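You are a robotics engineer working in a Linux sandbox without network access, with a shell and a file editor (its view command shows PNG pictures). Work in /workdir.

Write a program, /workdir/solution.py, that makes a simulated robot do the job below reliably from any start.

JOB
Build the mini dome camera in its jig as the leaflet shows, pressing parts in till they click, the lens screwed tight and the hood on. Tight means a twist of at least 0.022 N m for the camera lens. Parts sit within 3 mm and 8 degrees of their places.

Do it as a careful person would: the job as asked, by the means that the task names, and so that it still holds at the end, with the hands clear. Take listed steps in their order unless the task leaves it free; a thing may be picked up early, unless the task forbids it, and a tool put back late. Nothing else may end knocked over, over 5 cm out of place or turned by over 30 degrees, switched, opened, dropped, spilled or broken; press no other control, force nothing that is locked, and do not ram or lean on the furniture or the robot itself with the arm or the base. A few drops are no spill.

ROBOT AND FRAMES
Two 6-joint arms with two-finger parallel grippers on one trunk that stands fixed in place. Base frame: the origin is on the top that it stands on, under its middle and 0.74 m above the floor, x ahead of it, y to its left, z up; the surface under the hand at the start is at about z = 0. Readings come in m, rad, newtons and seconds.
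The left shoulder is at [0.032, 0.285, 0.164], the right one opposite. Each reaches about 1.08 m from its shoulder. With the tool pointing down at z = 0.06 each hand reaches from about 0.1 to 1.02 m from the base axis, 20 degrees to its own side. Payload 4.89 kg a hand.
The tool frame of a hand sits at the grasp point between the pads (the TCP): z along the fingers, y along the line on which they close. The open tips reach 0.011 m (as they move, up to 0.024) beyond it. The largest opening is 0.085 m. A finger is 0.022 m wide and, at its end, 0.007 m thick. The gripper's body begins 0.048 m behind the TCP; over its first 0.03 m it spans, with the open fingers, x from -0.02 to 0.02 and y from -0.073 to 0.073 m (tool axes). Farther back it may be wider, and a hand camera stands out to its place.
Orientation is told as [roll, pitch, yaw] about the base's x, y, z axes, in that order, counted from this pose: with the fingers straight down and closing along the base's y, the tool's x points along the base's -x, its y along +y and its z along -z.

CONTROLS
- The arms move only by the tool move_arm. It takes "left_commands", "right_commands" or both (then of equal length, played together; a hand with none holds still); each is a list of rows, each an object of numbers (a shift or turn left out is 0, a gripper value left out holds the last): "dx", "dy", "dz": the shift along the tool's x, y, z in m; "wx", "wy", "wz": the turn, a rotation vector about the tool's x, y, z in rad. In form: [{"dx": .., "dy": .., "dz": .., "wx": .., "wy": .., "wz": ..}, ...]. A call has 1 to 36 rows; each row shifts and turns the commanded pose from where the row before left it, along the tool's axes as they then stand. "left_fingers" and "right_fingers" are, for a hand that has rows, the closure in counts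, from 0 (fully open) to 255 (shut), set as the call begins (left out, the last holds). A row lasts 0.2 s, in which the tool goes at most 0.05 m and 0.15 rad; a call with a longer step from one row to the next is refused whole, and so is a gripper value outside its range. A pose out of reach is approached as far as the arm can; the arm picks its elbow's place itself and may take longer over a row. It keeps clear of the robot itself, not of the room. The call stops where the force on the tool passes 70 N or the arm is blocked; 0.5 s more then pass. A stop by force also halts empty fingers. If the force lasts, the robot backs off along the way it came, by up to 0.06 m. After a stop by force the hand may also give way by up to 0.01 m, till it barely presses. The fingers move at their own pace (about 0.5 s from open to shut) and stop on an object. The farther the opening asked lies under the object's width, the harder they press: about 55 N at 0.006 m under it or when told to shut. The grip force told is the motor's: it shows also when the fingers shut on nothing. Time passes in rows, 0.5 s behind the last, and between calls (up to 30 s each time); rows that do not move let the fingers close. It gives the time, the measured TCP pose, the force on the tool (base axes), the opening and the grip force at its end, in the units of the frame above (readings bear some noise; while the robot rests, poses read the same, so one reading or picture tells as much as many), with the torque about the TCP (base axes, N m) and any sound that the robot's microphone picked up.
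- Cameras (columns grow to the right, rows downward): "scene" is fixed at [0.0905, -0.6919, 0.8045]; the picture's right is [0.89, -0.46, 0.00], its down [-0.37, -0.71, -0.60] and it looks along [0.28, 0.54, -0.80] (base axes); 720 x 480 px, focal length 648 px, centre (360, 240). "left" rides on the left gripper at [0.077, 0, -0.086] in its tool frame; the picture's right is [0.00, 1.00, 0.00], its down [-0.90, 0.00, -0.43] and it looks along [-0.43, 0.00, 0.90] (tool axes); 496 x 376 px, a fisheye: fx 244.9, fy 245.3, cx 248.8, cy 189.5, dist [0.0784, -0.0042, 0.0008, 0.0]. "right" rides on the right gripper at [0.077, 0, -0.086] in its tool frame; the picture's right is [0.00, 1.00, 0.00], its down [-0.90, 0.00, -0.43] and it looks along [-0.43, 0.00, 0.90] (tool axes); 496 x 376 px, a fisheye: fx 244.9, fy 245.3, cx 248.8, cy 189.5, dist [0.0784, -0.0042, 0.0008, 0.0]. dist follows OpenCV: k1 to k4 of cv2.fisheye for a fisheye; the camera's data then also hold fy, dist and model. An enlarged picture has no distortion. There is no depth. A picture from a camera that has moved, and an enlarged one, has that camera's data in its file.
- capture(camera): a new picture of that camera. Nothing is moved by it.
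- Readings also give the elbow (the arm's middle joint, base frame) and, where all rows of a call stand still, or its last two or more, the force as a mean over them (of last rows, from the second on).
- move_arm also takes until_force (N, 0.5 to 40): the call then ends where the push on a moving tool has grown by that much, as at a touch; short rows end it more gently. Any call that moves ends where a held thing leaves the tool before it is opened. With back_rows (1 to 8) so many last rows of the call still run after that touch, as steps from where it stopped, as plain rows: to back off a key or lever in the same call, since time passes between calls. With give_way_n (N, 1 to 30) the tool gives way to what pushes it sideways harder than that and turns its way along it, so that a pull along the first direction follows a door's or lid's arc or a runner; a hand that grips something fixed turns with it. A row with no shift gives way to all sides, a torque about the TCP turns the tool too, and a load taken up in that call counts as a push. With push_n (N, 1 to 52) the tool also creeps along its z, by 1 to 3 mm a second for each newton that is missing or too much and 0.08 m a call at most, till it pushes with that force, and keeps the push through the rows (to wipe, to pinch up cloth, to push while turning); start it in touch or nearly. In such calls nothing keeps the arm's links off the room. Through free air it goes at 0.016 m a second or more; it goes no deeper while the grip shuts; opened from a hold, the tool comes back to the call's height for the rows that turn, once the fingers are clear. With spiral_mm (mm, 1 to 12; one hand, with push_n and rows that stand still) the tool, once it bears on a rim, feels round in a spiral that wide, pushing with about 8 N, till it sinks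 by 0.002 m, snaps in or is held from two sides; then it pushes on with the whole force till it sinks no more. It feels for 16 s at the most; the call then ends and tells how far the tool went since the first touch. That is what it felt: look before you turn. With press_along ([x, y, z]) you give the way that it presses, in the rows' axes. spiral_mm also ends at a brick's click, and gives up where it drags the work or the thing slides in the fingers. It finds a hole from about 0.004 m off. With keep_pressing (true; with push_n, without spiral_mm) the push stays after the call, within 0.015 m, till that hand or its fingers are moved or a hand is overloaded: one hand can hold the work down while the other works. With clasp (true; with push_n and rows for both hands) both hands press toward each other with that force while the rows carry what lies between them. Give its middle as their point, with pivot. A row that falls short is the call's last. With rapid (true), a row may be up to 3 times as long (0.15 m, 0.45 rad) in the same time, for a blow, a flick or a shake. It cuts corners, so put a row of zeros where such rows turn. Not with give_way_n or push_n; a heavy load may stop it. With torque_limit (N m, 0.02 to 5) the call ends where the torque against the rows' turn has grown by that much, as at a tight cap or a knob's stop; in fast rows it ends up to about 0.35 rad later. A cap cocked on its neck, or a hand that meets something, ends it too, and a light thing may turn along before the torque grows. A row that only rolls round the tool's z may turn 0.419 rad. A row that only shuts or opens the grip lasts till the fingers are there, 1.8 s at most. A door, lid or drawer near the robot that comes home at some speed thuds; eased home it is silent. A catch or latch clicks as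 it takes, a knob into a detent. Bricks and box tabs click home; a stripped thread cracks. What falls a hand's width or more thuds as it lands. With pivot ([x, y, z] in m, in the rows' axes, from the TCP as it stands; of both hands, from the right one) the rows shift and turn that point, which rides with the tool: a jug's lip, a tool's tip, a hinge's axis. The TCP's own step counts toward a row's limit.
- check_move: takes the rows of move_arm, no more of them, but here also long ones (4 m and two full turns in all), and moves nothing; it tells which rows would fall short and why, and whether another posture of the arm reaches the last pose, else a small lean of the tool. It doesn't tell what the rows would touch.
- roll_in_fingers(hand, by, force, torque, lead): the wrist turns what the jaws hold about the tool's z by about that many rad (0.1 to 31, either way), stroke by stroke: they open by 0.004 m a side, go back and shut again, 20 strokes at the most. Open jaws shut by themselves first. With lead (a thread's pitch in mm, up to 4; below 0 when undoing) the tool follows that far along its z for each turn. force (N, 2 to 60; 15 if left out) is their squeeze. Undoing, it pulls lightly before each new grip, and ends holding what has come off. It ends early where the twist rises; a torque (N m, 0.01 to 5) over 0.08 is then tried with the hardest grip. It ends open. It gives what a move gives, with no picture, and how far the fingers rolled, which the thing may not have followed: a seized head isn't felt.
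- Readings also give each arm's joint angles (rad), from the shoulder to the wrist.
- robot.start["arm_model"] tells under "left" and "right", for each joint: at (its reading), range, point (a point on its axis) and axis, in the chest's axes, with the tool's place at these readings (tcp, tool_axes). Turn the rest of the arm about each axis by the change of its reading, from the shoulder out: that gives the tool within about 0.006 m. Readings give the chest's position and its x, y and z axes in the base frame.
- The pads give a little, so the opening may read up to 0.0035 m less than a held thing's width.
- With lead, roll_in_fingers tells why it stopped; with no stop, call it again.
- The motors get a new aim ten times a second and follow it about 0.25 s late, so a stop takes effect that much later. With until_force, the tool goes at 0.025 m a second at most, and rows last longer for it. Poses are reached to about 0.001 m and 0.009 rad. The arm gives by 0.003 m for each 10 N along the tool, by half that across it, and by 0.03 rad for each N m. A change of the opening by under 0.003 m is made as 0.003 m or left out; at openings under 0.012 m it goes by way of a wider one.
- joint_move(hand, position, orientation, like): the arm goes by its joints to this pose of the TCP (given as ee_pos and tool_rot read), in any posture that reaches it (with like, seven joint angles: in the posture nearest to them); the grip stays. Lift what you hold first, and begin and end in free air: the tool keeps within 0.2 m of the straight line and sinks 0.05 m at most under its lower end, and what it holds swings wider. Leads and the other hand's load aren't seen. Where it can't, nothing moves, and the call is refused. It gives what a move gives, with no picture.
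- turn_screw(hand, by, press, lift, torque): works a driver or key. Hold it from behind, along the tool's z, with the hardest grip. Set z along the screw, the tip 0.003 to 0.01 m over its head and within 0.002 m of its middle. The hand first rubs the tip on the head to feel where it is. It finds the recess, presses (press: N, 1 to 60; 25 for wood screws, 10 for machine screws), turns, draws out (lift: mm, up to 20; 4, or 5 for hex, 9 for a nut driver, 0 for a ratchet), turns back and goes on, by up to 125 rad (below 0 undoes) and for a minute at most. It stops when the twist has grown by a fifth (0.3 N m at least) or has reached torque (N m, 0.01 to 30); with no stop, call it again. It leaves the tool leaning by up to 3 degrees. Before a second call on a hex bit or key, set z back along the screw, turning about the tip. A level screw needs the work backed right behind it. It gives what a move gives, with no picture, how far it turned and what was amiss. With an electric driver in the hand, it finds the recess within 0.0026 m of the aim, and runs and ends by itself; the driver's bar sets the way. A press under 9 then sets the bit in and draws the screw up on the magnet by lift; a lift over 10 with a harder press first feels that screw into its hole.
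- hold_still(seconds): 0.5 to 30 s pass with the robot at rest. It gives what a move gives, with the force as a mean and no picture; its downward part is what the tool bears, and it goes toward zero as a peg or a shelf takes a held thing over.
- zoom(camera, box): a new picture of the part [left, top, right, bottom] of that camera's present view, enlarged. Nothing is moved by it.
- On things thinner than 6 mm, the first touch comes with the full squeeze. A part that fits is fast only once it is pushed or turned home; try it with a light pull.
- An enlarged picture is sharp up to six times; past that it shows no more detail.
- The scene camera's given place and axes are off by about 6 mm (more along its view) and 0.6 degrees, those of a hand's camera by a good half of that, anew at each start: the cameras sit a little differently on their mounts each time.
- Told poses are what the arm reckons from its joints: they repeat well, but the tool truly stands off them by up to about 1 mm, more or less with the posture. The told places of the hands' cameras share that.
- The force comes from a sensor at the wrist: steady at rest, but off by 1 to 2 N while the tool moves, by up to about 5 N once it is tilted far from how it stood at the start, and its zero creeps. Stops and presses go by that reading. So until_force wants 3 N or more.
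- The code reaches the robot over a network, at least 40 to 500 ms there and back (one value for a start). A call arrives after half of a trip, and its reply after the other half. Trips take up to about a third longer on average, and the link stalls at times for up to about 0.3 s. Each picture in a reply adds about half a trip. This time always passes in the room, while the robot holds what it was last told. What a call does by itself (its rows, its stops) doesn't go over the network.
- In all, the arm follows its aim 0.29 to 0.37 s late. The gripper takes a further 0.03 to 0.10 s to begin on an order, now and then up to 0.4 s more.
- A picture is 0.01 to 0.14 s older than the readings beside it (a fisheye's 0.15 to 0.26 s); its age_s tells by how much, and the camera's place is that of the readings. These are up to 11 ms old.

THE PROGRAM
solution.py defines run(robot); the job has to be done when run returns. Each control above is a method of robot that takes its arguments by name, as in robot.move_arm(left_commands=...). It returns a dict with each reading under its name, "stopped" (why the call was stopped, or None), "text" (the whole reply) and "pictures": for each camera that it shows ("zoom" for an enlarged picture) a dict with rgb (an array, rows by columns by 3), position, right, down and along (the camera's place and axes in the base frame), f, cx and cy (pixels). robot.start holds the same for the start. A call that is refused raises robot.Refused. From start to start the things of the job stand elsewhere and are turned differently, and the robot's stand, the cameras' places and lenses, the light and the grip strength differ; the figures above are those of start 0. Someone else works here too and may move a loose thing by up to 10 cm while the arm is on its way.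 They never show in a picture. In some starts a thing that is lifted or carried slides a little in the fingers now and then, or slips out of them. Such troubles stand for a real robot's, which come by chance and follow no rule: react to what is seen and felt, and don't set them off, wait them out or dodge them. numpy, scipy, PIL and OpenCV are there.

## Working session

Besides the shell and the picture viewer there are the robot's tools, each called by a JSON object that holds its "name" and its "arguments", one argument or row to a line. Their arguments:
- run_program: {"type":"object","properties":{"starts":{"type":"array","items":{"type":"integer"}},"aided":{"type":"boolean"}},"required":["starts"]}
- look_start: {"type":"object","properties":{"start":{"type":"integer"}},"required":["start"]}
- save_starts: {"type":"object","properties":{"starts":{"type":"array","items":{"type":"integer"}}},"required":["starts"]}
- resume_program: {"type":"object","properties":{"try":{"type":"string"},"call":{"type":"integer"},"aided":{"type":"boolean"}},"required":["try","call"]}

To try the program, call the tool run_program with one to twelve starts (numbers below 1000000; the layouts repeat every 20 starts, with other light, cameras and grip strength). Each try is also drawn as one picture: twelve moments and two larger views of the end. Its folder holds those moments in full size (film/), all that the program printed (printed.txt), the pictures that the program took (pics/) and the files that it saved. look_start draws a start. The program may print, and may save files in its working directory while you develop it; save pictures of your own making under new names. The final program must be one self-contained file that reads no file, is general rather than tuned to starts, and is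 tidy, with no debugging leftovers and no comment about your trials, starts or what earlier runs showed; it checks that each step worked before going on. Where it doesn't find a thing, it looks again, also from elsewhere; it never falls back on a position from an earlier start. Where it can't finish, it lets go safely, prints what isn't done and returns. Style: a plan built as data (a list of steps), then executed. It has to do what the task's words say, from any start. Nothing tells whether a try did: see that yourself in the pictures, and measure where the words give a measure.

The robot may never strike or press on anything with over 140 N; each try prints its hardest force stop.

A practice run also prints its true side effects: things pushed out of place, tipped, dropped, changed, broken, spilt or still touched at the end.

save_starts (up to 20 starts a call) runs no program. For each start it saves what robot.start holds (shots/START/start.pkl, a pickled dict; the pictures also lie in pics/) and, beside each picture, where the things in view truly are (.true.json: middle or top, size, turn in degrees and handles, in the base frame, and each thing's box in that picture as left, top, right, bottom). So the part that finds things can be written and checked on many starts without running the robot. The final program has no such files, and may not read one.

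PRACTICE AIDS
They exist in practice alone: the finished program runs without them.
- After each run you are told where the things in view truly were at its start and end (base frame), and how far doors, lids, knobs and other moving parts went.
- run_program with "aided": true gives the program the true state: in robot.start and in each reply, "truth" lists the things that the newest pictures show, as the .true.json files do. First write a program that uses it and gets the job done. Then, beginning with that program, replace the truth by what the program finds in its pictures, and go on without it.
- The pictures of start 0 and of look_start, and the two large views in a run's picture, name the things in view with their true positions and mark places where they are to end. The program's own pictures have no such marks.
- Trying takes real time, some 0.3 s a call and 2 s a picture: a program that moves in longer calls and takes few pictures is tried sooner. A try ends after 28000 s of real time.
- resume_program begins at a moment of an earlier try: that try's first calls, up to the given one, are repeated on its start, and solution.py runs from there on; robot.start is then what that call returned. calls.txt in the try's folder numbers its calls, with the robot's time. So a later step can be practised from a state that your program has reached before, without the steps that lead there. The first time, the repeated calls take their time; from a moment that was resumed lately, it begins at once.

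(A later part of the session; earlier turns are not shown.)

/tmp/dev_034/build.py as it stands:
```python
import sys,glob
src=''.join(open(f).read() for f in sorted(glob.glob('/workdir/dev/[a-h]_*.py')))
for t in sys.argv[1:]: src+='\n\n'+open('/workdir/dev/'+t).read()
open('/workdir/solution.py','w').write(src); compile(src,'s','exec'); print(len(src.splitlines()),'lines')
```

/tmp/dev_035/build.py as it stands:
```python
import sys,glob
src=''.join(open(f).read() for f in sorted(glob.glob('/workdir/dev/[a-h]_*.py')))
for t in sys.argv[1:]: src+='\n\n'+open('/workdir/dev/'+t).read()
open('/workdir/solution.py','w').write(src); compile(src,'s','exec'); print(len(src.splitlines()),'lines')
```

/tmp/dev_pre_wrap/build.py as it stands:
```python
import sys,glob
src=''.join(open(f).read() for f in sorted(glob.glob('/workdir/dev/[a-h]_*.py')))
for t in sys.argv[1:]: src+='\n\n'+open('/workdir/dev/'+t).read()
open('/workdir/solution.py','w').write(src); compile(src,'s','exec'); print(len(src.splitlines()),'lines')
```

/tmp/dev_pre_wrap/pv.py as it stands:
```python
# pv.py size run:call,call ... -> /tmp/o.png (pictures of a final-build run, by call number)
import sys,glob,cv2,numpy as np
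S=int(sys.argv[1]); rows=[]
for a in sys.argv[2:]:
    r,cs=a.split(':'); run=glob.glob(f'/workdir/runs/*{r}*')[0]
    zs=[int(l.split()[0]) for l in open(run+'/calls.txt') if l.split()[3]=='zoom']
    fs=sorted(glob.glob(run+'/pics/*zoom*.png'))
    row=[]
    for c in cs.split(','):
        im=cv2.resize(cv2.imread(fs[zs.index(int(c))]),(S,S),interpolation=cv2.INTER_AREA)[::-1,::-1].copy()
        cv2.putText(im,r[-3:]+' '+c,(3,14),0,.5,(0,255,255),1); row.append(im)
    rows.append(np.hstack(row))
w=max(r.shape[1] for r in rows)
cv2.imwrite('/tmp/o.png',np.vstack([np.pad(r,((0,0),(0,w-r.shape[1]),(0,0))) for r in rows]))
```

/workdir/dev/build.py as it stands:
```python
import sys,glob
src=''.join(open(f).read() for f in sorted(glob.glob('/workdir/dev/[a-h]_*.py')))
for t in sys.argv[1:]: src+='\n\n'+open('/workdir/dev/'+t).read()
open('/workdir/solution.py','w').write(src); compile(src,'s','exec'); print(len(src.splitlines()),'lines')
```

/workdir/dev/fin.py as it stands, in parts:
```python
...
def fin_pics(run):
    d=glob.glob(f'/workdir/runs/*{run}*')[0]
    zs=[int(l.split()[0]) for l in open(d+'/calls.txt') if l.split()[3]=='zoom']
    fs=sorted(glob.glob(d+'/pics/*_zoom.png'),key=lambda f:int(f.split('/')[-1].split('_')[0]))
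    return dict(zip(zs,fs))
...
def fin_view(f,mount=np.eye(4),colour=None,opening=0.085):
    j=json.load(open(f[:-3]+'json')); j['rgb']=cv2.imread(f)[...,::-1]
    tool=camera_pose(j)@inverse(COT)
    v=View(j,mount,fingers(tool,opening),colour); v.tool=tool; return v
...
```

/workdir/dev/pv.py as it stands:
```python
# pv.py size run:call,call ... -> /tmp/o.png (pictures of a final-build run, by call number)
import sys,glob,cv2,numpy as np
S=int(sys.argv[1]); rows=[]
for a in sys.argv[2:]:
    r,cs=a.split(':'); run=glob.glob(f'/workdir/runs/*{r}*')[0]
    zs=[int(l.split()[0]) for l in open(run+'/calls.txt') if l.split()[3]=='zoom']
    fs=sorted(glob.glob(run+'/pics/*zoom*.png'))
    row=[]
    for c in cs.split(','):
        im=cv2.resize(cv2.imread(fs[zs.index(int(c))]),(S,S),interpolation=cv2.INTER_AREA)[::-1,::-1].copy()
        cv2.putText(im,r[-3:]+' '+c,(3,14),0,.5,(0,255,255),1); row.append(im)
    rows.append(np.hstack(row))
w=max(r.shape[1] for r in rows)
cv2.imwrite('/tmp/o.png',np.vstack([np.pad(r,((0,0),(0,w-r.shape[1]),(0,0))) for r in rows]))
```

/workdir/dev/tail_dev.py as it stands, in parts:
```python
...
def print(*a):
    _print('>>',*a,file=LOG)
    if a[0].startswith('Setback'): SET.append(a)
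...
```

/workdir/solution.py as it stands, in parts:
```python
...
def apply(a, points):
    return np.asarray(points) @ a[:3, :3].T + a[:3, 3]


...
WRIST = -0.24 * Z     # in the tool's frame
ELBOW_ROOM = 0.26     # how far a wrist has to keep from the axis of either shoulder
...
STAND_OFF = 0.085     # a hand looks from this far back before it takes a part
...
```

```bash
cd /workdir/dev; python3 build.py; grep "^IDLE\|Error\|heard" ../runs/054_start718/log.txt | cut -c1-200; python3 - <<'EOF'
import numpy as np
P=np.array([[float(x) for x in l.split()[1:]] for l in open('/workdir/runs/054_start718/log.txt') if l.startswith('P ')])
for k in range(4):
    for s in (1,-1):
        q=P[(P[:,0]==k)&(P[:,1]==s)]; print(k,s,' '.join(f'{a-1000:.0f}:{t*100:.0f}' for a,t in q[:,2:4]), 'pan',q[-1:,4])
for lo in range(1028,1084,4):
    m=(P[:,2]>=lo)&(P[:,2]<lo+4); f=P[m&(P[:,1]>0),3]; b=P[m&(P[:,1]<0),3]
    print(lo,len(f),f.mean().round(3) if len(f) else None,len(b),b.mean().round(3) if len(b) else None)
EOF
```

```text
1934 lines
IDLE 0.04833333333333333
IDLE 0.06416666666666666
0 1 24:7 26:6 28:7 30:6 32:6 34:6 36:6 38:6 40:6 42:7 44:9 46:5 48:5 50:4 52:6 55:5 56:7 58:9 60:7 62:11 65:7 66:9 68:7 69:9 71:10 73:11 75:9 77:7 79:11 81:12 pan [83.]
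0 -1 77:1 73:3 69:1 65:4 61:3 57:4 53:3 49:4 45:5 41:5 37:5 33:4 pan [83.]
1 1 35:6 37:8 39:9 41:8 43:7 45:7 47:4 49:7 51:4 53:8 55:8 57:7 59:9 61:6 63:8 65:8 67:8 69:8 71:9 73:13 75:12 77:10 79:9 81:12 pan [83.]
1 -1 77:2 73:1 69:3 65:3 61:3 57:4 53:6 49:5 45:5 41:6 37:4 33:3 pan [83.]
2 1 35:7 37:5 39:6 41:8 43:7 45:7 47:7 49:5 51:8 53:8 55:7 57:6 59:7 61:8 63:7 65:9 66:10 69:9 71:9 73:7 75:11 77:12 79:9 80:10 pan [82.]
2 -1 77:2 73:3 69:3 65:4 61:4 57:3 53:4 49:5 45:5 41:5 37:5 33:6 pan [83.]
3 1 34:7 36:6 39:8 41:6 42:5 45:4 47:5 49:7 51:7 53:7 55:8 57:8 58:10 60:9 62:7 64:9 66:12 69:10 70:10 72:11 74:11 76:13 78:11 80:11 pan [83.]
3 -1 77:2 73:3 69:5 65:6 61:3 57:5 53:4 49:7 44:7 41:7 36:7 32:5 pan [83.]
1028 2 0.065 0 None
1032 5 0.064 4 0.045
1036 8 0.068 4 0.053
1040 8 0.068 4 0.058
1044 8 0.06 4 0.055
1048 8 0.059 4 0.053
1052 8 0.071 4 0.042
1056 8 0.079 4 0.04
1060 8 0.079 4 0.032
1064 8 0.09 4 0.042
1068 9 0.09 4 0.03
1072 8 0.106 4 0.025
1076 8 0.102 4 0.018
1080 4 0.112 0 None
```

```bash
cd /workdir; diff dev/solution_044.txt solution.py; cp solution.py dev/solution_055.txt; awk 'length>120' solution.py | wc -l; grep -n "open(\|pickle\|truth\|/workdir" solution.py; python3 -m pyflakes solution.py 2>&1 | head -3
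```

```text
843,844c843,849
<     def twists_at_rest(self, count):
<         return [self.call("hold_still", seconds=0.5)[f"{self.side}_ft_torque"][2] for _ in range(count)]
---
>     def idle_twists(self):
>         """What the wrist reads for the twist while the tool rolls to and fro in free air."""
>         here, twists = self.tool, []
>         for roll in [0.035, 0.0] * 6:
>             self.move(here @ spin(roll))
>             twists.append(self.twist)
>         return twists
1641a1647
> DOUBT = 0.009         # by how much a measured twist may be off
1681a1688,1692
>     def tare(self, idle):
>         """Begins anew from fresh readings in free air, as the zero creeps; gives the last twist against them."""
>         self.easy, self.readings = list(idle), [*idle, *self.readings[-4:]]
>         return self.twists(4).mean()
> 
1840c1851
<         gauge = Gauge(arm.twists_at_rest(20))
---
>         gauge, twist = Gauge(arm.idle_twists()), 0.0
1848,1849d1858
<             if gauge.tight:
<                 break
1852a1862,1865
>             if gauge.tight:
>                 twist = gauge.tare(arm.idle_twists())
>             if twist > TIGHT + DOUBT:
>                 break
1854c1867
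<         if not gauge.tight:
---
>         if twist < TIGHT:
1856c1869
<         print(f"The {step.part.name} is tight, at a twist of {gauge.twists(4).mean():.3f} N m.")
---
>         print(f"The {step.part.name} is tight, at a twist of {twist:.3f} N m.")
0
python3.13: No module named pyflakes
```

{"name": "run_program", "arguments": {
  "starts": [818,801,802,803,806,811,812,816]
}}

```text
start 818: the program ran to its end; ended at 1809 s after 885 calls; force stops 0; side effects: none; picture: runs/055_start818/film.png
truly, at the start (base frame, m): sealing ring middle [0.37, 0.165, 0.018], turned -90.0 degrees; infrared lamp ring middle [0.35, -0.3, 0.021], turned -90.0 degrees; dome liner middle [0.326, -0.411, 0.022], turned -47.0 degrees; round circuit board middle [0.341, 0.08, 0.021], turned 143.0 degrees; power module middle [0.218, 0.053, 0.011], turned -76.0 degrees; speaker middle [0.249, 0.025, 0.015], turned 28.0 degrees; microphone middle [0.287, 0.194, 0.012], turned 108.0 degrees; pan ring middle [0.211, -0.404, 0.024], turned 112.0 degrees; camera eyeball middle [0.291, -0.267, 0.022], turned 141.0 degrees; image sensor middle [0.451, -0.205, 0.017], turned 175.0 degrees; camera lens middle [0.333, -0.052, 0.016], turned 110.0 degrees; mini dome hood middle [0.396, -0.128, 0.047], turned 88.0 degrees; dome leaflet middle [0.577, -0.088, 0.133], turned -90.0 degrees; teal t-shirt middle [0.321, 0.564, 0.046], its own corners (two of the hem, then the upper outer ends) [[0.364, 0.662, 0.002], [0.345, 0.63, 0.001], [0.281, 0.66, 0.031], [0.296, 0.66, 0.004]], the middle of its top edge [0.3, 0.505, 0.079], 12% lying open; dome kit board middle [0.305, -0.12, 0.011], turned -90.0 degrees; mini dome base middle [0.252, -0.12, 0.024], turned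 -90.0 degrees
truly, at the end (base frame, m): sealing ring middle [0.245, -0.121, 0.02], turned -65.0 degrees; infrared lamp ring middle [0.245, -0.12, 0.072], turned -30.0 degrees; dome liner middle [0.245, -0.121, 0.054], turned -3.0 degrees; round circuit board middle [0.245, -0.12, 0.029], turned -89.0 degrees; power module middle [0.246, -0.154, 0.032], turned 91.0 degrees; speaker middle [0.244, -0.087, 0.03], turned 3.0 degrees; microphone middle [0.268, -0.097, 0.031], turned -165.0 degrees; pan ring middle [0.245, -0.12, 0.05], turned 90.0 degrees; camera eyeball middle [0.245, -0.12, 0.055], turned 89.0 degrees; image sensor middle [0.245, -0.12, 0.072], turned 179.0 degrees; camera lens middle [0.245, -0.12, 0.082], turned 108.0 degrees; mini dome hood middle [0.245, -0.12, 0.06], turned 82.0 degrees
Setback: the sealing ring slipped out of the fingers.
The sealing ring is in.
The circuit board is in.
The microphone is in.
The speaker is in.
The power module is in.
The pan ring is in.
Setback: the fingers didn't get round the eyeball.
The eyeball is in.
The image sensor is in.
The lamp ring is in.
The lens is tight, at a twist of 0.043 N m.
The lens is in.
The liner is in.
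The hood is in.

start 801: the program ran to its end; ended at 1640 s after 773 calls; force stops 0; side effects: none; picture: runs/055_start801/film.png
truly, at the start (base frame, m): sealing ring middle [0.37, 0.265, 0.018], turned -90.0 degrees; infrared lamp ring middle [0.35, -0.2, 0.021], turned -90.0 degrees; dome liner middle [0.426, -0.344, 0.022], turned 57.0 degrees; round circuit board middle [0.407, 0.095, 0.021], turned 7.0 degrees; power module middle [0.463, 0.239, 0.009], turned 3.0 degrees; speaker middle [0.295, -0.176, 0.015], turned 162.0 degrees; microphone middle [0.295, 0.177, 0.012], turned -137.0 degrees; pan ring middle [0.434, -0.255, 0.024], turned 179.0 degrees; camera eyeball middle [0.264, -0.287, 0.022], turned 36.0 degrees; image sensor middle [0.377, -0.142, 0.017], turned 90.0 degrees; camera lens middle [0.438, -0.099, 0.016], turned 81.0 degrees; mini dome hood middle [0.39, -0.02, 0.047], turned -90.0 degrees; dome leaflet middle [0.57, -0.02, 0.133], turned -90.0 degrees; teal t-shirt middle [0.321, 0.664, 0.046], its own corners (two of the hem, then the upper outer ends) [[0.364, 0.762, 0.002], [0.345, 0.73, 0.001], [0.281, 0.76, 0.031], [0.296, 0.76, 0.004]], the middle of its top edge [0.3, 0.605, 0.079], 12% lying open; dome kit board middle [0.305, -0.02, 0.011], turned -90.0 degrees; mini dome base middle [0.252, -0.02, 0.024], turned -90.0 degrees
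truly, at the end (base frame, m): sealing ring middle [0.245, -0.019, 0.02], turned -94.0 degrees; infrared lamp ring middle [0.246, -0.019, 0.072], turned -93.0 degrees; dome liner middle [0.245, -0.02, 0.054], turned 89.0 degrees; round circuit board middle [0.245, -0.019, 0.029], turned -93.0 degrees; power module middle [0.244, -0.053, 0.032], turned -93.0 degrees; microphone middle [0.27, 0.003, 0.031], turned -168.0 degrees; pan ring middle [0.245, -0.019, 0.05], turned 89.0 degrees; camera eyeball middle [0.245, -0.019, 0.055], turned 89.0 degrees; image sensor middle [0.246, -0.02, 0.072], turned 89.0 degrees; camera lens middle [0.246, -0.02, 0.082], turned 77.0 degrees; mini dome hood middle [0.245, -0.019, 0.06], turned -99.0 degrees
The sealing ring is in.
The circuit board is in.
The microphone is in.
The speaker is in.
Setback: the power module slipped out of the fingers.
The power module is in.
The pan ring is in.
The eyeball is in.
The image sensor is in.
The lamp ring is in.
The lens is tight, at a twist of 0.048 N m.
The lens is in.
The liner is in.
The hood is in.

start 802: the program ran to its end; ended at 1721 s after 879 calls; force stops 0; side effects: none; picture: runs/055_start802/film.png
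truly, at the start (base frame, m): sealing ring middle [0.42, 0.212, 0.027], turned -90.0 degrees; infrared lamp ring middle [0.4, -0.25, 0.021], turned -90.0 degrees; dome liner middle [0.322, -0.388, 0.022], turned 75.0 degrees; round circuit board middle [0.409, 0.129, 0.023], turned -169.0 degrees; power module middle [0.387, 0.304, 0.003], turned -11.0 degrees; speaker middle [0.52, 0.218, 0.007], turned 123.0 degrees; microphone middle [0.296, 0.191, 0.012], turned -29.0 degrees; pan ring middle [0.444, -0.417, 0.024], turned -172.0 degrees; camera eyeball middle [0.334, -0.253, 0.022], turned -153.0 degrees; image sensor middle [0.482, -0.144, 0.017], turned 178.0 degrees; camera lens middle [0.438, -0.16, 0.016], turned 62.0 degrees; mini dome hood middle [0.44, -0.07, 0.047], turned -90.0 degrees; dome leaflet middle [0.62, -0.073, 0.133], turned -90.0 degrees; dome kit board middle [0.355, -0.07, 0.011], turned -90.0 degrees; mini dome base middle [0.302, -0.07, 0.024], turned -90.0 degrees; teal t-shirt middle [0.371, 0.614, 0.046], its own corners (two of the hem, then the upper outer ends) [[0.414, 0.712, 0.002], [0.395, 0.68, 0.001], [0.331, 0.71, 0.031], [0.346, 0.71, 0.004]], the middle of its top edge [0.35, 0.555, 0.079], 12% lying open
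truly, at the end (base frame, m): sealing ring middle [0.295, -0.07, 0.02], turned -95.0 degrees; infrared lamp ring middle [0.296, -0.07, 0.072], turned -151.0 degrees; dome liner middle [0.295, -0.07, 0.054], turned 116.0 degrees; round circuit board middle [0.296, -0.07, 0.029], turned -89.0 degrees; power module middle [0.296, -0.104, 0.032], turned -89.0 degrees; speaker middle [0.295, -0.037, 0.03], turned 123.0 degrees; microphone middle [0.319, -0.046, 0.031], turned 16.0 degrees; pan ring middle [0.296, -0.07, 0.05], turned -90.0 degrees; camera eyeball middle [0.296, -0.07, 0.055], turned -90.0 degrees; image sensor middle [0.296, -0.07, 0.072], turned 180.0 degrees; camera lens middle [0.296, -0.07, 0.082], turned 59.0 degrees; mini dome hood middle [0.296, -0.07, 0.06], turned -95.0 degrees
The sealing ring is in.
The circuit board is in.
Setback: the fingers didn't get round the microphone.
The microphone is in.
Setback: the speaker is nowhere to be seen.
The speaker is in.
The power module is in.
The pan ring is in.
The eyeball is in.
The image sensor is in.
The lamp ring is in.
The lens is tight, at a twist of 0.046 N m.
The lens is in.
The liner is in.
The hood is in.

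start 803: the program ran to its end; ended at 2095 s after 897 calls; force stops 0; side effects: none; picture: runs/055_start803/film.png
truly, at the start (base frame, m): sealing ring middle [0.37, 0.163, 0.028], turned -90.0 degrees; infrared lamp ring middle [0.35, -0.3, 0.021], turned -90.0 degrees; dome liner middle [0.293, -0.424, 0.022], turned 116.0 degrees; round circuit board middle [0.388, 0.081, 0.023], turned -157.0 degrees; power module middle [0.253, -0.023, 0.011], turned 106.0 degrees; speaker middle [0.25, 0.105, 0.015], turned -121.0 degrees; microphone middle [0.262, 0.011, 0.012], turned 73.0 degrees; pan ring middle [0.275, -0.246, 0.024], turned -116.0 degrees; camera eyeball middle [0.402, -0.417, 0.022], turned -31.0 degrees; image sensor middle [0.444, -0.197, 0.017], turned -67.0 degrees; camera lens middle [0.402, -0.249, 0.016], turned 37.0 degrees; mini dome hood middle [0.39, -0.12, 0.047], turned -90.0 degrees; dome leaflet middle [0.57, -0.12, 0.133], turned -90.0 degrees; dome kit board middle [0.305, -0.12, 0.011], turned -90.0 degrees; mini dome base middle [0.252, -0.12, 0.024], turned -90.0 degrees
truly, at the end (base frame, m): sealing ring middle [0.245, -0.12, 0.02], turned -97.0 degrees; infrared lamp ring middle [0.246, -0.12, 0.072], turned -91.0 degrees; dome liner middle [0.245, -0.119, 0.054], turned 157.0 degrees; round circuit board middle [0.245, -0.119, 0.029], turned -91.0 degrees; power module middle [0.244, -0.153, 0.032], turned 89.0 degrees; speaker middle [0.246, -0.086, 0.03], turned -174.0 degrees; microphone middle [0.269, -0.097, 0.031], turned 162.0 degrees; pan ring middle [0.245, -0.119, 0.05], turned -92.0 degrees; camera eyeball middle [0.245, -0.119, 0.055], turned 88.0 degrees; image sensor middle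 [0.245, -0.119, 0.072], turned -92.0 degrees; camera lens middle [0.245, -0.119, 0.082], turned 93.0 degrees; mini dome hood middle [0.245, -0.119, 0.06], turned -98.0 degrees
Setback: the fingers didn't get round the sealing ring.
The sealing ring is in.
The circuit board is in.
The microphone is in.
The speaker is in.
The power module is in.
Setback: the fingers didn't get round the pan ring.
Setback: the fingers didn't get round the pan ring.
Setback: the fingers didn't get round the pan ring.
Setback: the fingers didn't get round the pan ring.
The pan ring is in.
The eyeball is in.
The image sensor is in.
The lamp ring is in.
The lens is tight, at a twist of 0.052 N m.
The lens is in.
The liner is in.
The hood is in.

start 806: the program ran to its end; ended at 1888 s after 752 calls; force stops 0; side effects: none; picture: runs/055_start806/film.png
truly, at the start (base frame, m): sealing ring middle [0.42, 0.112, 0.028], turned -90.0 degrees; infrared lamp ring middle [0.4, -0.35, 0.021], turned -90.0 degrees; dome liner middle [0.412, -0.507, 0.022], turned -91.0 degrees; round circuit board middle [0.401, 0.039, 0.025], turned -49.0 degrees; power module middle [0.278, 0.131, 0.011], turned 32.0 degrees; speaker middle [0.273, 0.051, 0.015], turned 64.0 degrees; microphone middle [0.384, 0.202, 0.004], turned 103.0 degrees; pan ring middle [0.305, -0.295, 0.024], turned -75.0 degrees; camera eyeball middle [0.346, -0.406, 0.022], turned -78.0 degrees; image sensor middle [0.456, -0.245, 0.017], turned -172.0 degrees; camera lens middle [0.491, -0.307, 0.016], turned -136.0 degrees; mini dome hood middle [0.456, -0.118, 0.047], turned 93.0 degrees; dome leaflet middle [0.62, -0.17, 0.133], turned -90.0 degrees; dome kit board middle [0.355, -0.17, 0.011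], turned -90.0 degrees; mini dome base middle [0.302, -0.17, 0.024], turned -90.0 degrees; teal t-shirt middle [0.371, 0.514, 0.046], its own corners (two of the hem, then the upper outer ends) [[0.414, 0.612, 0.002], [0.395, 0.58, 0.001], [0.331, 0.61, 0.031], [0.346, 0.61, 0.004]], the middle of its top edge [0.35, 0.455, 0.079], 12% lying open
truly, at the end (base frame, m): sealing ring middle [0.296, -0.169, 0.02], turned -97.0 degrees; infrared lamp ring middle [0.296, -0.169, 0.072], turned -152.0 degrees; dome liner middle [0.296, -0.169, 0.054], turned -51.0 degrees; round circuit board middle [0.296, -0.169, 0.029], turned -91.0 degrees; power module middle [0.295, -0.203, 0.032], turned 88.0 degrees; speaker middle [0.297, -0.136, 0.03], turned 55.0 degrees; microphone middle [0.32, -0.147, 0.031], turned 44.0 degrees; pan ring middle [0.296, -0.169, 0.05], turned -92.0 degrees; camera eyeball middle [0.296, -0.169, 0.055], turned 88.0 degrees; image sensor middle [0.296, -0.169, 0.072], turned 178.0 degrees; camera lens middle [0.296, -0.169, 0.082], turned -144.0 degrees; mini dome hood middle [0.296, -0.169, 0.06], turned 87.0 degrees
The sealing ring is in.
The circuit board is in.
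The microphone is in.
The speaker is in.
The power module is in.
The pan ring is in.
The eyeball is in.
The image sensor is in.
The lamp ring is in.
The lens is tight, at a twist of 0.047 N m.
The lens is in.
The liner is in.
The hood is in.

start 811: the program ran to its end; ended at 1585 s after 802 calls; force stops 0; side effects: none; picture: runs/055_start811/film.png
truly, at the start (base frame, m): sealing ring middle [0.37, 0.165, 0.018], turned -90.0 degrees; infrared lamp ring middle [0.35, -0.3, 0.021], turned -90.0 degrees; dome liner middle [0.267, -0.242, 0.022], turned -7.0 degrees; round circuit board middle [0.418, -0.012, 0.015], turned 90.0 degrees; power module middle [0.446, 0.13, 0.011], turned -139.0 degrees; speaker middle [0.306, -0.021, 0.015], turned -117.0 degrees; microphone middle [0.453, 0.183, 0.012], turned 103.0 degrees; pan ring middle [0.343, -0.49, 0.022], turned 174.0 degrees; camera eyeball middle [0.223, -0.325, 0.022], turned 139.0 degrees; image sensor middle [0.365, -0.232, 0.017], turned -78.0 degrees; camera lens middle [0.447, -0.22, 0.016], turned 49.0 degrees; mini dome hood middle [0.39, -0.12, 0.047], turned -90.0 degrees; dome leaflet middle [0.575, -0.131, 0.133], turned -91.0 degrees; dome kit board middle [0.305, -0.12, 0.011], turned -90.0 degrees; mini dome base middle [0.252, -0.12, 0.024], turned -90.0 degrees
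truly, at the end (base frame, m): sealing ring middle [0.246, -0.12, 0.02], turned -99.0 degrees; infrared lamp ring middle [0.245, -0.119, 0.072], turned -62.0 degrees; dome liner middle [0.246, -0.12, 0.054], turned -61.0 degrees; round circuit board middle [0.246, -0.119, 0.029], turned -92.0 degrees; power module middle [0.244, -0.153, 0.032], turned 88.0 degrees; speaker middle [0.247, -0.086, 0.03], turned -125.0 degrees; microphone middle [0.27, -0.097, 0.031], turned -166.0 degrees; pan ring middle [0.246, -0.119, 0.05], turned -92.0 degrees; camera eyeball middle [0.246, -0.119, 0.055], turned 88.0 degrees; image sensor middle [0.246, -0.119, 0.072], turned -92.0 degrees; camera lens middle [0.246, -0.119, 0.082], turned 43.0 degrees; mini dome hood middle [0.246, -0.119, 0.06], turned -96.0 degrees
The sealing ring is in.
The circuit board is in.
The microphone is in.
The speaker is in.
The power module is in.
The pan ring is in.
Setback: the fingers didn't get round the eyeball.
The eyeball is in.
The image sensor is in.
The lamp ring is in.
The lens is tight, at a twist of 0.053 N m.
The lens is in.
The liner is in.
The hood is in.

start 812: the program ran to its end; ended at 1664 s after 779 calls; force stops 0; side effects: none; picture: runs/055_start812/film.png
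truly, at the start (base frame, m): sealing ring middle [0.37, 0.115, 0.018], turned -90.0 degrees; infrared lamp ring middle [0.35, -0.35, 0.021], turned -90.0 degrees; dome liner middle [0.325, -0.48, 0.022], turned -81.0 degrees; round circuit board middle [0.37, -0.02, 0.025], turned -70.0 degrees; power module middle [0.252, -0.322, 0.011], turned 98.0 degrees; speaker middle [0.242, -0.002, 0.015], turned -135.0 degrees; microphone middle [0.278, -0.24, 0.012], turned -150.0 degrees; pan ring middle [0.242, -0.491, 0.024], turned -16.0 degrees; camera eyeball middle [0.399, -0.556, 0.015], turned 139.0 degrees; image sensor middle [0.425, -0.372, 0.017], turned 64.0 degrees; camera lens middle [0.432, -0.305, 0.016], turned -63.0 degrees; mini dome hood middle [0.39, -0.17, 0.047], turned -90.0 degrees; dome leaflet middle [0.575, -0.122, 0.133], turned -89.0 degrees; dome kit board middle [0.305, -0.17, 0.011], turned -90.0 degrees; mini dome base middle [0.252, -0.17, 0.024], turned -90.0 degrees
truly, at the end (base frame, m): sealing ring middle [0.245, -0.17, 0.02], turned -97.0 degrees; infrared lamp ring middle [0.246, -0.17, 0.072], turned -32.0 degrees; dome liner middle [0.245, -0.17, 0.054], turned -132.0 degrees; round circuit board middle [0.246, -0.17, 0.029], turned -90.0 degrees; power module middle [0.246, -0.204, 0.032], turned -90.0 degrees; speaker middle [0.245, -0.137, 0.03], turned -160.0 degrees; microphone middle [0.269, -0.146, 0.031], turned -61.0 degrees; pan ring middle [0.246, -0.17, 0.05], turned 88.0 degrees; camera eyeball middle [0.246, -0.17, 0.055], turned 88.0 degrees; image sensor middle [0.246, -0.17, 0.072], turned 87.0 degrees; camera lens middle [0.246, -0.17, 0.082], turned -95.0 degrees; mini dome hood middle [0.246,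 -0.17, 0.06], turned -93.0 degrees
The sealing ring is in.
The circuit board is in.
The microphone is in.
The speaker is in.
The power module is in.
The pan ring is in.
The eyeball is in.
The image sensor is in.
The lamp ring is in.
The lens is tight, at a twist of 0.048 N m.
The lens is in.
The liner is in.
The hood is in.

start 816: the program ran to its end; ended at 1750 s after 864 calls; force stops 0; side effects: none; picture: runs/055_start816/film.png
truly, at the start (base frame, m): sealing ring middle [0.42, 0.312, 0.028], turned -91.0 degrees; infrared lamp ring middle [0.4, -0.15, 0.021], turned -90.0 degrees; dome liner middle [0.305, -0.095, 0.022], turned -42.0 degrees; round circuit board middle [0.429, 0.233, 0.023], turned 50.0 degrees; power module middle [0.373, 0.397, 0.008], turned 90.0 degrees; speaker middle [0.311, 0.352, 0.015], turned -70.0 degrees; microphone middle [0.309, 0.296, 0.012], turned 159.0 degrees; pan ring middle [0.36, -0.336, 0.022], turned 175.0 degrees; camera eyeball middle [0.526, -0.261, 0.015], turned -68.0 degrees; image sensor middle [0.476, -0.065, 0.017], turned 101.0 degrees; camera lens middle [0.483, -0.097, 0.016], turned -179.0 degrees; mini dome hood middle [0.44, 0.03, 0.047], turned -90.0 degrees; dome leaflet middle [0.62, 0.03, 0.133], turned -90.0 degrees; teal t-shirt middle [0.371, 0.714, 0.046], its own corners (two of the hem, then the upper outer ends) [[0.414, 0.812, 0.002], [0.395, 0.78, 0.001], [0.331, 0.81, 0.031], [0.346, 0.81, 0.004]], the middle of its top edge [0.35, 0.655, 0.079], 12% lying open; dome kit board middle [0.355, 0.03, 0.011], turned -90.0 degrees; mini dome base middle [0.302, 0.03, 0.024], turned -90.0 degrees
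truly, at the end (base frame, m): sealing ring middle [0.295, 0.031, 0.02], turned -99.0 degrees; infrared lamp ring middle [0.296, 0.032, 0.072], turned 176.0 degrees; dome liner middle [0.295, 0.031, 0.054], turned -7.0 degrees; round circuit board middle [0.295, 0.031, 0.029], turned -92.0 degrees; power module middle [0.294, -0.003, 0.032], turned -92.0 degrees; speaker middle [0.297, 0.064, 0.03], turned -79.0 degrees; microphone middle [0.32, 0.053, 0.031], turned 73.0 degrees; pan ring middle [0.295, 0.031, 0.05], turned -94.0 degrees; camera eyeball middle [0.295, 0.031, 0.055], turned 86.0 degrees; image sensor middle [0.295, 0.031, 0.072], turned 176.0 degrees; camera lens middle [0.295, 0.031, 0.082], turned 148.0 degrees; mini dome hood middle [0.295, 0.031, 0.06], turned -97.0 degrees
The sealing ring is in.
Setback: the circuit board slipped out of the fingers.
The circuit board is in.
The microphone is in.
The speaker is in.
The power module is in.
The pan ring is in.
Setback: the eyeball slipped out of the fingers.
The eyeball is in.
The image sensor is in.
The lamp ring is in.
The lens is tight, at a twist of 0.048 N m.
The lens is in.
The liner is in.
The hood is in.
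```

```bash
cd /workdir; awk '{printf "%s:%d%s ", $1,$2,($4=="zoom"?"Z":"")}' runs/055_start803/calls.txt | tr ' ' '\n' | sed -n 225,400p | tr '\n' ' '; echo; sed -n '/^class Hands/,/^# ------.*building/p' solution.py
```

```text
225:628 226:631 227:634 228:636 229:637 230:639 231:640 232:642 233:644 234:647 235:647Z 236:651 237:651Z 238:658 239:658Z 240:663 241:666 242:669 243:671 244:673 245:675 246:682 247:687 248:687Z 249:688Z 250:692 251:694 252:697 253:699 254:701 255:703 256:705 257:710 258:711 259:714 260:715Z 261:715Z 262:718 263:720 264:722 265:724 266:726 267:728 268:730 269:731Z 270:735 271:735Z 272:742 273:742Z 274:748 275:750 276:753 277:756 278:758 279:760 280:762 281:763 282:765 283:767 284:771 285:771Z 286:774 287:775Z 288:785 289:785Z 290:789 291:790Z 292:797 293:798Z 294:804 295:804Z 296:810 297:810Z 298:816 299:819 300:822 301:824 302:826 303:828 304:829 305:834 306:834Z 307:840 308:840Z 309:845 310:846Z 311:851 312:854 313:857 314:858 315:860 316:862 317:866 318:866Z 319:872 320:872Z 321:878 322:878Z 323:884 324:886 325:889 326:892 327:894 328:896 329:897 330:902 331:902Z 332:908 333:908Z 334:914 335:914Z 336:920 337:923 338:925 339:928 340:930 341:932 342:935 343:938 344:941 345:942 346:944 347:948 348:948Z 349:953 350:953Z 351:959 352:966 353:966Z 354:972 355:975 356:978 357:980 358:981 359:984 360:986 361:989 362:989Z 363:990Z 364:992 365:994 366:997 367:998 368:1000 369:1002 370:1003 371:1005 372:1007 373:1008 374:1010 375:1012 376:1013 377:1016 378:1020 379:1023 380:1026 381:1029 382:1030 383:1032 384:1033 385:1035 386:1037 387:1038 388:1040 389:1042 390:1043 391:1045 392:1046 393:1052 394:1057 395:1058Z 396:1063 397:1063Z 398:1074 399:1074Z 400:1080 
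class Hands(Scout):
    """Takes parts, passes them on and sets them down."""

    def close_on(self, stance, part):
        """From just behind a stance, moves in, a little deeper after a fumble, and shuts the fingers on the part."""
        arm, grip = stance.arm, stance.grip
        tool = backed(stance.tool, -0.5 * MM * min(2, self.bench.fumbles[grip.pinch]))
        near = backed(tool, 12 * MM)
        if arm.feel_to(near, 8):
            arm.settle(near)
            arm.feel_to(tool)
        if distance(arm.tool, tool) < 2.5 * MM:
            arm.grip_lightly(grip.width)
            if arm.gripping and -4.8 * MM < arm.opening - grip.width < 2 * MM:
                hold = inverse(arm.tool) @ stance.place
                arm.part, arm.grip, arm.hold = part, grip, shifted(hold, (inverse(grip.tool) - hold)[1, 3] * Y)
                return
            self.bench.fumbles[grip.pinch] += 1
        else:
            arm.blocked.append(tool)
        self.withdraw(arm, grip.openings[1])
        raise Setback(f"the fingers didn't get round the {part.name}")

    def withdraw(self, arm, opening):
        arm.set_opening(opening)
        arm.part = None
        arm.play([{"dz": -0.016}] * 4)

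    def take(self, stance, part):
        arm, bench = stance.arm, self.bench
        self.lead(arm)
        self.travel(arm, backed(stance.tool, STAND_OFF), stance.grip.openings[1])
        view = arm.look(bench.middle(part), part.shape.radius + 0.02)
        others = bench.bodies(without=[part])
        place, merit = match(part.shape, [stance.place], lattice(3 * MM, 0.5 * MM), [view], UNMOVED, others)
        if merit < GLIMPSED:
            raise Setback(f"the {part.name} isn't where it was")
        self.close_on(Stance(arm, stance.grip, place), part)
        del bench.places[part]
        bench.lifted.add(part)
        arm.move(shifted(arm.tool, 0.04 * Z), stride=0.008)
        self.check_grip(arm)

    def check_hold(self, arm):
        """Looks how the part sits in the fingers: as it was taken, or plainly slid or swung."""
        part, shape = arm.part, arm.part.shape
        view = arm.look(apply(arm.tool @ arm.hold, shape.middle), shape.radius + 0.02).relative_to(arm.tool)
        self.check_grip(arm)
        steady = refine(shape, arm.hold, [view], (1.5 * MM, 0.4 * MM, 0.7 * MM, 0.01, 0.015, 0.01), 2 * MM)
        pads = pose((tip_length(arm.opening) - 3 * MM) * Z)
        swung = [pads @ spin(angle, Y) @ inverse(pads) @ arm.hold for angle in np.arange(-0.45, 0.46, 0.09)]
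        down = unit(-arm.tool[2, :3] * [1, 0, 1])
        slides = np.array([by * down + aside * np.cross(down, Y)
                           for by in np.arange(-6, 10, 0.5) for aside in (-0.6, 0, 0.6)])
        slid, merit = match(shape, swung, slides * MM, [view], (MM, 0.4 * MM, MM, 0.02, 0.1, 0.02))
        moved = view.project(apply(slid, shape.corners)) - view.project(apply(steady[0], shape.corners))
        shows = np.linalg.norm(moved, axis=1).max() * view.pixel_size(slid[:3, 3]) > MM
        arm.hold = slid if shows and merit > max(0.65, steady[1] + 0.07) else steady[0]

    def hand_over(self, give, receive):
        giver, taker, part = give.arm, receive.arm, give.arm.part
        self.travel(giver, give.place @ inverse(giver.hold))
        self.travel(taker, backed(receive.tool, 0.06), receive.grip.openings[1])
        self.check_hold(giver)
        place = giver.tool @ giver.hold
        view = taker.look(apply(place, part.shape.middle), part.shape.radius + 0.02)
        view.bodies.append(giver.fingers)
        spreads, slides = (MM, MM, MM, 0.02, 0.02, 0.02), np.outer(np.arange(-3, 6, 0.5) * MM, giver.tool[:3, 2])
        seen, _ = best([refine(part.shape, place, [view], spreads, 2.5 * MM),
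                        match(part.shape, [place], slides, [view], spreads)])
        self.close_on(Stance(taker, receive.grip, seen @ inverse(give.place) @ receive.place), part)
        self.withdraw(giver, give.grip.openings[1])
        self.park(giver)

    def set_down(self, arm, tool):
        """Lowers what the hand holds until it rests, with the tool at about this pose, and lets go."""
        self.travel(arm, shifted(tool, 15 * MM * Z))
        arm.feel_to(shifted(tool, -3 * MM * Z), 4)
        self.bench.places[arm.part] = arm.tool @ arm.hold
        self.withdraw(arm, arm.grip.openings[1])

    def free_hands(self):
        """Sets whatever is still in a hand on a free spot."""
        for arm in self.arms:
            self.check_grip(arm)
            if arm.part:
                self.lead(arm)
                spot, shape = self.bench.free_spot(arm.part), arm.part.shape
                lowest = max(tip_length(arm.opening), apply(arm.hold, shape.corners)[:, 2].max())
                offset = apply(arm.hold, shape.middle) * [1, 1, 0] + lowest * Z
                tools = [tool_down(spot, yaw) @ pose(-offset) for yaw in np.arange(-1.5, 1.6, 0.5)]
                self.set_down(arm, min(tools, key=lambda tool: strain(arm, tool)))

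    def pick_up(self, part, stances):
        """Gets the part into the hand of the last of a route's stances, and gives that stance."""
        self.take(stances[0], part)
        if len(stances) > 2:
            self.hand_over(*stances[1:3])
        return stances[-1]

    def set_aside(self, part):
        """Moves a part whose pose is known to a free spot; tells whether there is a way to."""
        stances = route_aside(self.bench, part, self.arms)
        if stances:
            put = self.pick_up(part, stances)
            self.set_down(put.arm, put.place @ inverse(put.arm.hold))
        return bool(stances)

    def make_room(self, part):
        """Sets aside the nearest of a part's neighbours that can be moved."""
        for other in self.bench.neighbours(part):
            self.locate(other)
            if self.set_aside(other):
                break

    def fetch(self, part, end):
        """Gets a located part into the hand that can set it at the end; gives the stance in which to do so."""
        for other in list(self.bench.lying_on(part)):
            self.locate(other)
            if other in self.bench.lying_on(part) and self.set_aside(other):
                self.locate(part)
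        stances = route(self.bench, part, end, self.arms)
        if (not stances or angle_between(stances[-1].tool[:3, 2], -Z) > 0.3) and self.set_aside(part):
            self.locate(part)
            stances = route(self.bench, part, end, self.arms)
        if not stances:
            self.make_room(part)
            raise Setback(f"no grip on the {part.name} is free")
        return self.pick_up(part, stances)


# ---------------------------------------------------------------- building the camera
```

View /workdir/runs/055_start803/film.png

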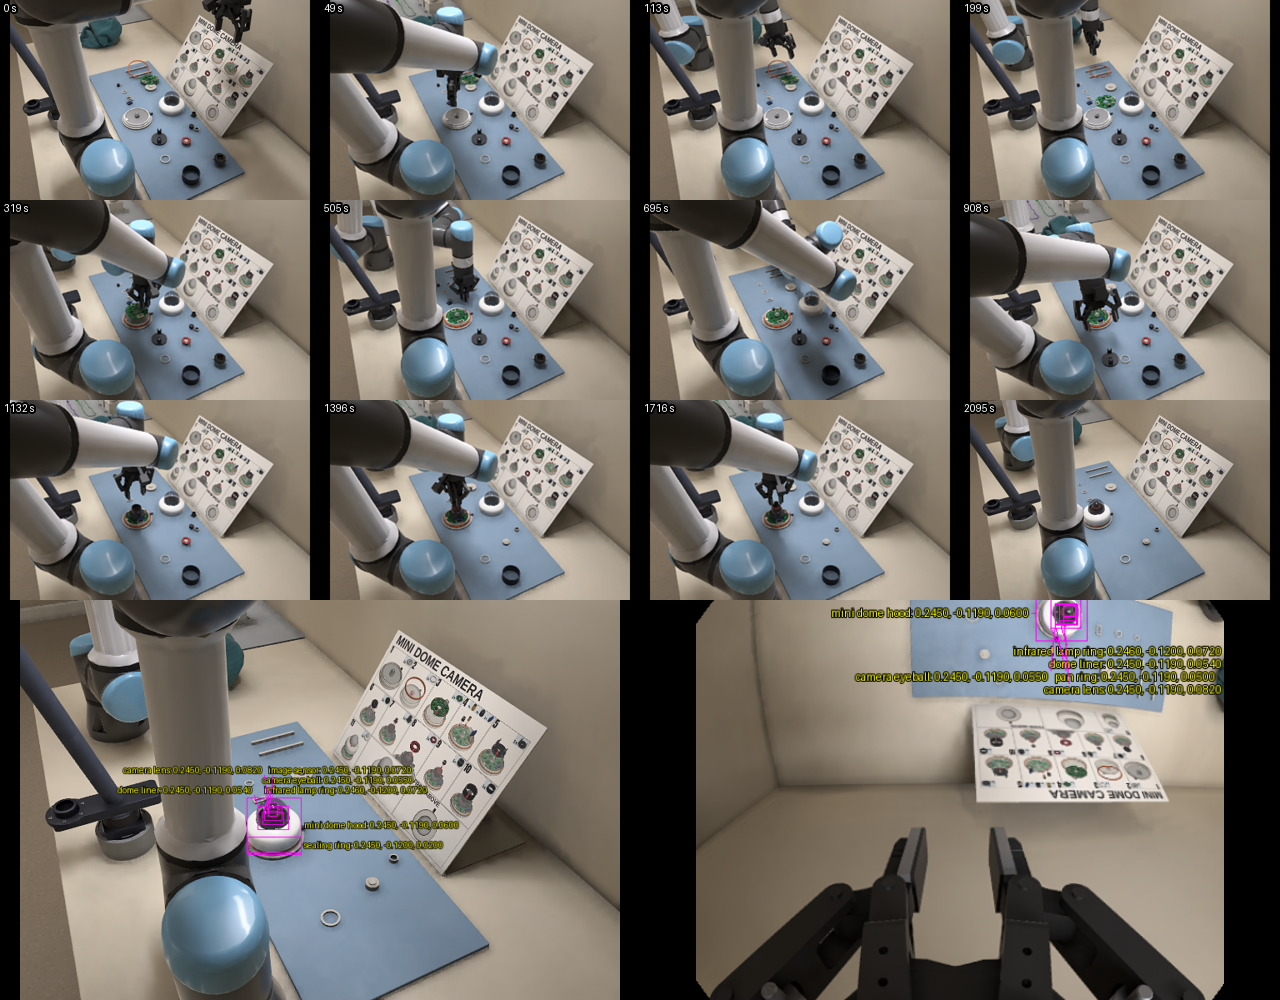

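```bash
cd /workdir; python3 dev/pv.py 320 055_start803:273,285,297,310 055_start803:322,335,353,362 && cp /tmp/o.png /tmp/o3.png; cd dev; python3 - <<'EOF'
from fin import *
P=fin_pics('055_start803')
for k in (273,297,310,322,335,353):
    t=fin_view(P[k]).tool; print(k,(t[:3,3]*1000).round(),t[:3,2].round(2),t[:3,1].round(2),'wrist',(apply(t,WRIST)*1000).round())
print(STAND_OFF,ELBOW_ROOM,WRIST)
EOF
sed -n '/^class Grip/,/^def direct/p' ../solution.py
```

```text
273 [ 275. -246.  125.] [-0.01 -0.   -1.  ] [ 0.44  0.9  -0.  ] wrist [ 277. -246.  365.]
297 [ 252. -325.  116.] [-0.47  0.16 -0.87] [ 0.33  0.94 -0.  ] wrist [ 365. -363.  324.]
310 [ 252. -324.  115.] [-0.47  0.16 -0.87] [ 0.32  0.95 -0.  ] wrist [ 365. -363.  323.]
322 [ 252. -324.  116.] [-0.47  0.16 -0.87] [0.33 0.94 0.  ] wrist [ 365. -364.  324.]
335 [ 272. -332.  102.] [-0.67  0.23 -0.71] [ 0.33  0.94 -0.01] wrist [ 433. -387.  271.]
353 [ 304. -222.  119.] [-0.23 -0.13 -0.97] [-0.5   0.86  0.  ] wrist [ 358. -190.  350.]
0.085 0.26 [-0.   -0.   -0.24]
class Grip:
    """A pinch with the tool's pose in the part's frame, and how second-rate the hold is."""
    pinch: Pinch
    tool: np.ndarray
    cost: float = 0.0

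    @property
    def width(self):
        return self.pinch.width * MM

    @property
    def openings(self):
        """Holding, and let go."""
        return self.width, min(WIDE_OPEN, max(self.width + 8 * MM, 14 * MM))


@dataclass(frozen=True, eq=False)
class Stance:
    """An arm with a grip on a part that has a pose."""
    arm: Arm
    grip: Grip
    place: np.ndarray

    @property
    def tool(self):
        return self.place @ self.grip.tool


def hand_gap(tool, opening, points):
    """The least distance between a gripper and some points, as far as it matters; below zero inside."""
    local, least = apply(inverse(tool), points), ROOM
    for boxes in np.split(hand_boxes(opening), [6]):
        near = local
        for axis, low, high in zip(range(3), boxes.min((0, 1)) - ROOM, boxes.max((0, 1)) + ROOM):
            near = near[(near[:, axis] > low) & (near[:, axis] < high)]
        beyond = np.abs(near[:, None] - boxes.mean(1)) - np.ptp(boxes, axis=1) / 2
        beyond = beyond[beyond.max(2) < ROOM]
        least = (np.linalg.norm(np.maximum(beyond, 0), axis=1) + np.minimum(beyond.max(1), 0)).min(initial=least)
    return least


def squeeze_cost(gap):
    return np.inf if gap < 0.7 * MM else 1.5 * (1 - min(gap, ROOM) / ROOM) ** 2


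def strain(arm, tool):
    """The cost of a pose for an arm; infinite out of its reach."""
    cramped = arm.outward(tool).any() or np.linalg.norm((tool[:3, 3] - arm.shoulders[1])[:2]) < ELBOW_ROOM + 0.03
    joints = None if cramped else arm.solve(tool)
    if joints is None:
        return np.inf
    across = max(0.0, -arm.sign * tool[1, 3])
    doubt = sum(max(0.0, 1 - np.linalg.norm(apply(tool, WRIST) - apply(before, WRIST)) / 0.2) for before in arm.blocked)
    return 0.03 * joints[5] ** 2 + 6 * across ** 2 + 4 * doubt


def cheapest(options, finish, patience=np.inf):
    """Of (cost, option) pairs, the one that costs least with what finish(option) -> (cost, result) adds.

    patience limits how many more options are tried once one works fairly well.
    """
    winner = np.inf, None
    for cost, option in sorted(options, key=lambda entry: entry[0]):
        if cost + 0.05 >= winner[0] or patience < 0:
            break
        extra, result = finish(option)
        if cost + extra < winner[0]:
            winner = cost + extra, result
        patience -= winner[0] < cost + 4
    return winner


@cache
def grips_on(part):
    """Every grip that touches the part with the pads alone."""
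    grips = []
    for pinch in part.pinches:
        width = pinch.width * MM
        cloud = part.cloud[::1 + len(part.cloud) // 3000]
        first = -Z if abs(pinch.closing[2]) < 0.5 else unit(np.cross(pinch.closing, Y))
        for degrees in (*range(0, 360, 15), 7, -7, 83, -83, 97, -97):
            along = turn(np.radians(degrees) * pinch.closing) @ first
            for closing, aside, shallow in product((pinch.closing, -pinch.closing), (0, -8, 8), (0, 1.2)):
                axes = np.transpose([np.cross(closing, along), closing, along])
                offset = [aside * MM, 0, (pinch.depth - shallow) * MM - tip_length(width)]
                tool = pose(np.array(pinch.middle) * MM + axes @ offset, axes)
                if pinch.depth - shallow >= 0.9 and hand_gap(tool, width + 1.5 * MM, cloud) > 0:
                    release = squeeze_cost(hand_gap(tool, Grip(pinch, tool).openings[1], cloud))
                    grips.append(Grip(pinch, tool, pinch.cost + 0.05 * abs(aside) + 0.7 * shallow + release))
    return [grip for grip in grips if grip.cost < np.inf]


class Site:
    """A place for a part and what stands round it: tells what each grip costs there."""

    def __init__(self, bench, part, place, any_yaw=False):
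        self.bench, self.part, self.known = bench, part, {}
        self.places = place @ np.array(part.spins(16 if abs(place[2, 2]) > 0.99 else 48))
        if any_yaw:
            middle = apply(place, part.shape.middle)
            self.places = np.array([pose(middle) @ spin(yaw) @ pose(-middle) @ place
                                    for yaw in np.arange(12) * np.pi / 6])
        points = bench.points(without=[part])
        aside = np.linalg.norm(points[:, :2] - place[:2, 3], axis=1) - part.shape.radius
        sparse = (aside < 25 * MM) | (np.arange(len(points)) % 4 == 0)
        self.obstacles = points[sparse & (aside < 0.07 + 1.5 * np.maximum(0, points[:, 2] - place[2, 3]))]

    def crowding(self, tool, openings):
        """The cost of how near the hand comes to things; infinite where it would touch one."""
        gap = ROOM
        for opening in openings:
            points = apply(tool, hand_points(opening))
            if (points[:, 2] - self.bench.ground(points)).min() < 0.5 * MM:
                return np.inf
            obstacles = self.obstacles[self.obstacles[:, 2] > points[:, 2].min() - ROOM]
            gap = min(gap, -self.bench.behind_leaflet(points).max() - 4 * MM, hand_gap(tool, opening, obstacles))
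        return squeeze_cost(gap)

    def tilt_costs(self, grip):
        """For each of the part's like poses, the cost of the tool's tilt."""
        tilts = np.arccos(np.clip(-(self.places @ grip.tool)[:, 2, 2], -1, 1))
        return np.where(tilts > MOST_TILT, np.inf, 4 * tilts ** 2)

    def stance(self, arm, grip):
        """The cost and the best of the stances that the part's symmetry allows with a grip."""
        if grip not in self.known:
            self.known[grip] = [(cost + self.crowding(place @ grip.tool, grip.openings), place)
                                for cost, place in zip(self.tilt_costs(grip), self.places) if cost < np.inf]
        doubt = 0.5 * max(0, self.bench.fumbles[grip.pinch] - 1)
        options = [(cost + doubt + 0.03 * (1 + (place @ grip.tool)[0, 0]), place) for cost, place in self.known[grip]]
        return cheapest(options, lambda place: (strain(arm, place @ grip.tool), Stance(arm, grip, place)), patience=3)

    def stances(self, arm, count):
        """So many of the best (cost, stance) pairs for an arm with each pinch."""
        found = {pinch: [] for pinch in self.part.pinches}
        for grip in sorted(grips_on(self.part), key=lambda grip: grip.cost + self.tilt_costs(grip).min()):
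            if len(found[grip.pinch]) < count:
                cost, stance = self.stance(arm, grip)
                found[grip.pinch] += [(grip.cost + cost, stance)] if stance else []
        return sum(found.values(), [])


def direct(start, end, arms):
```

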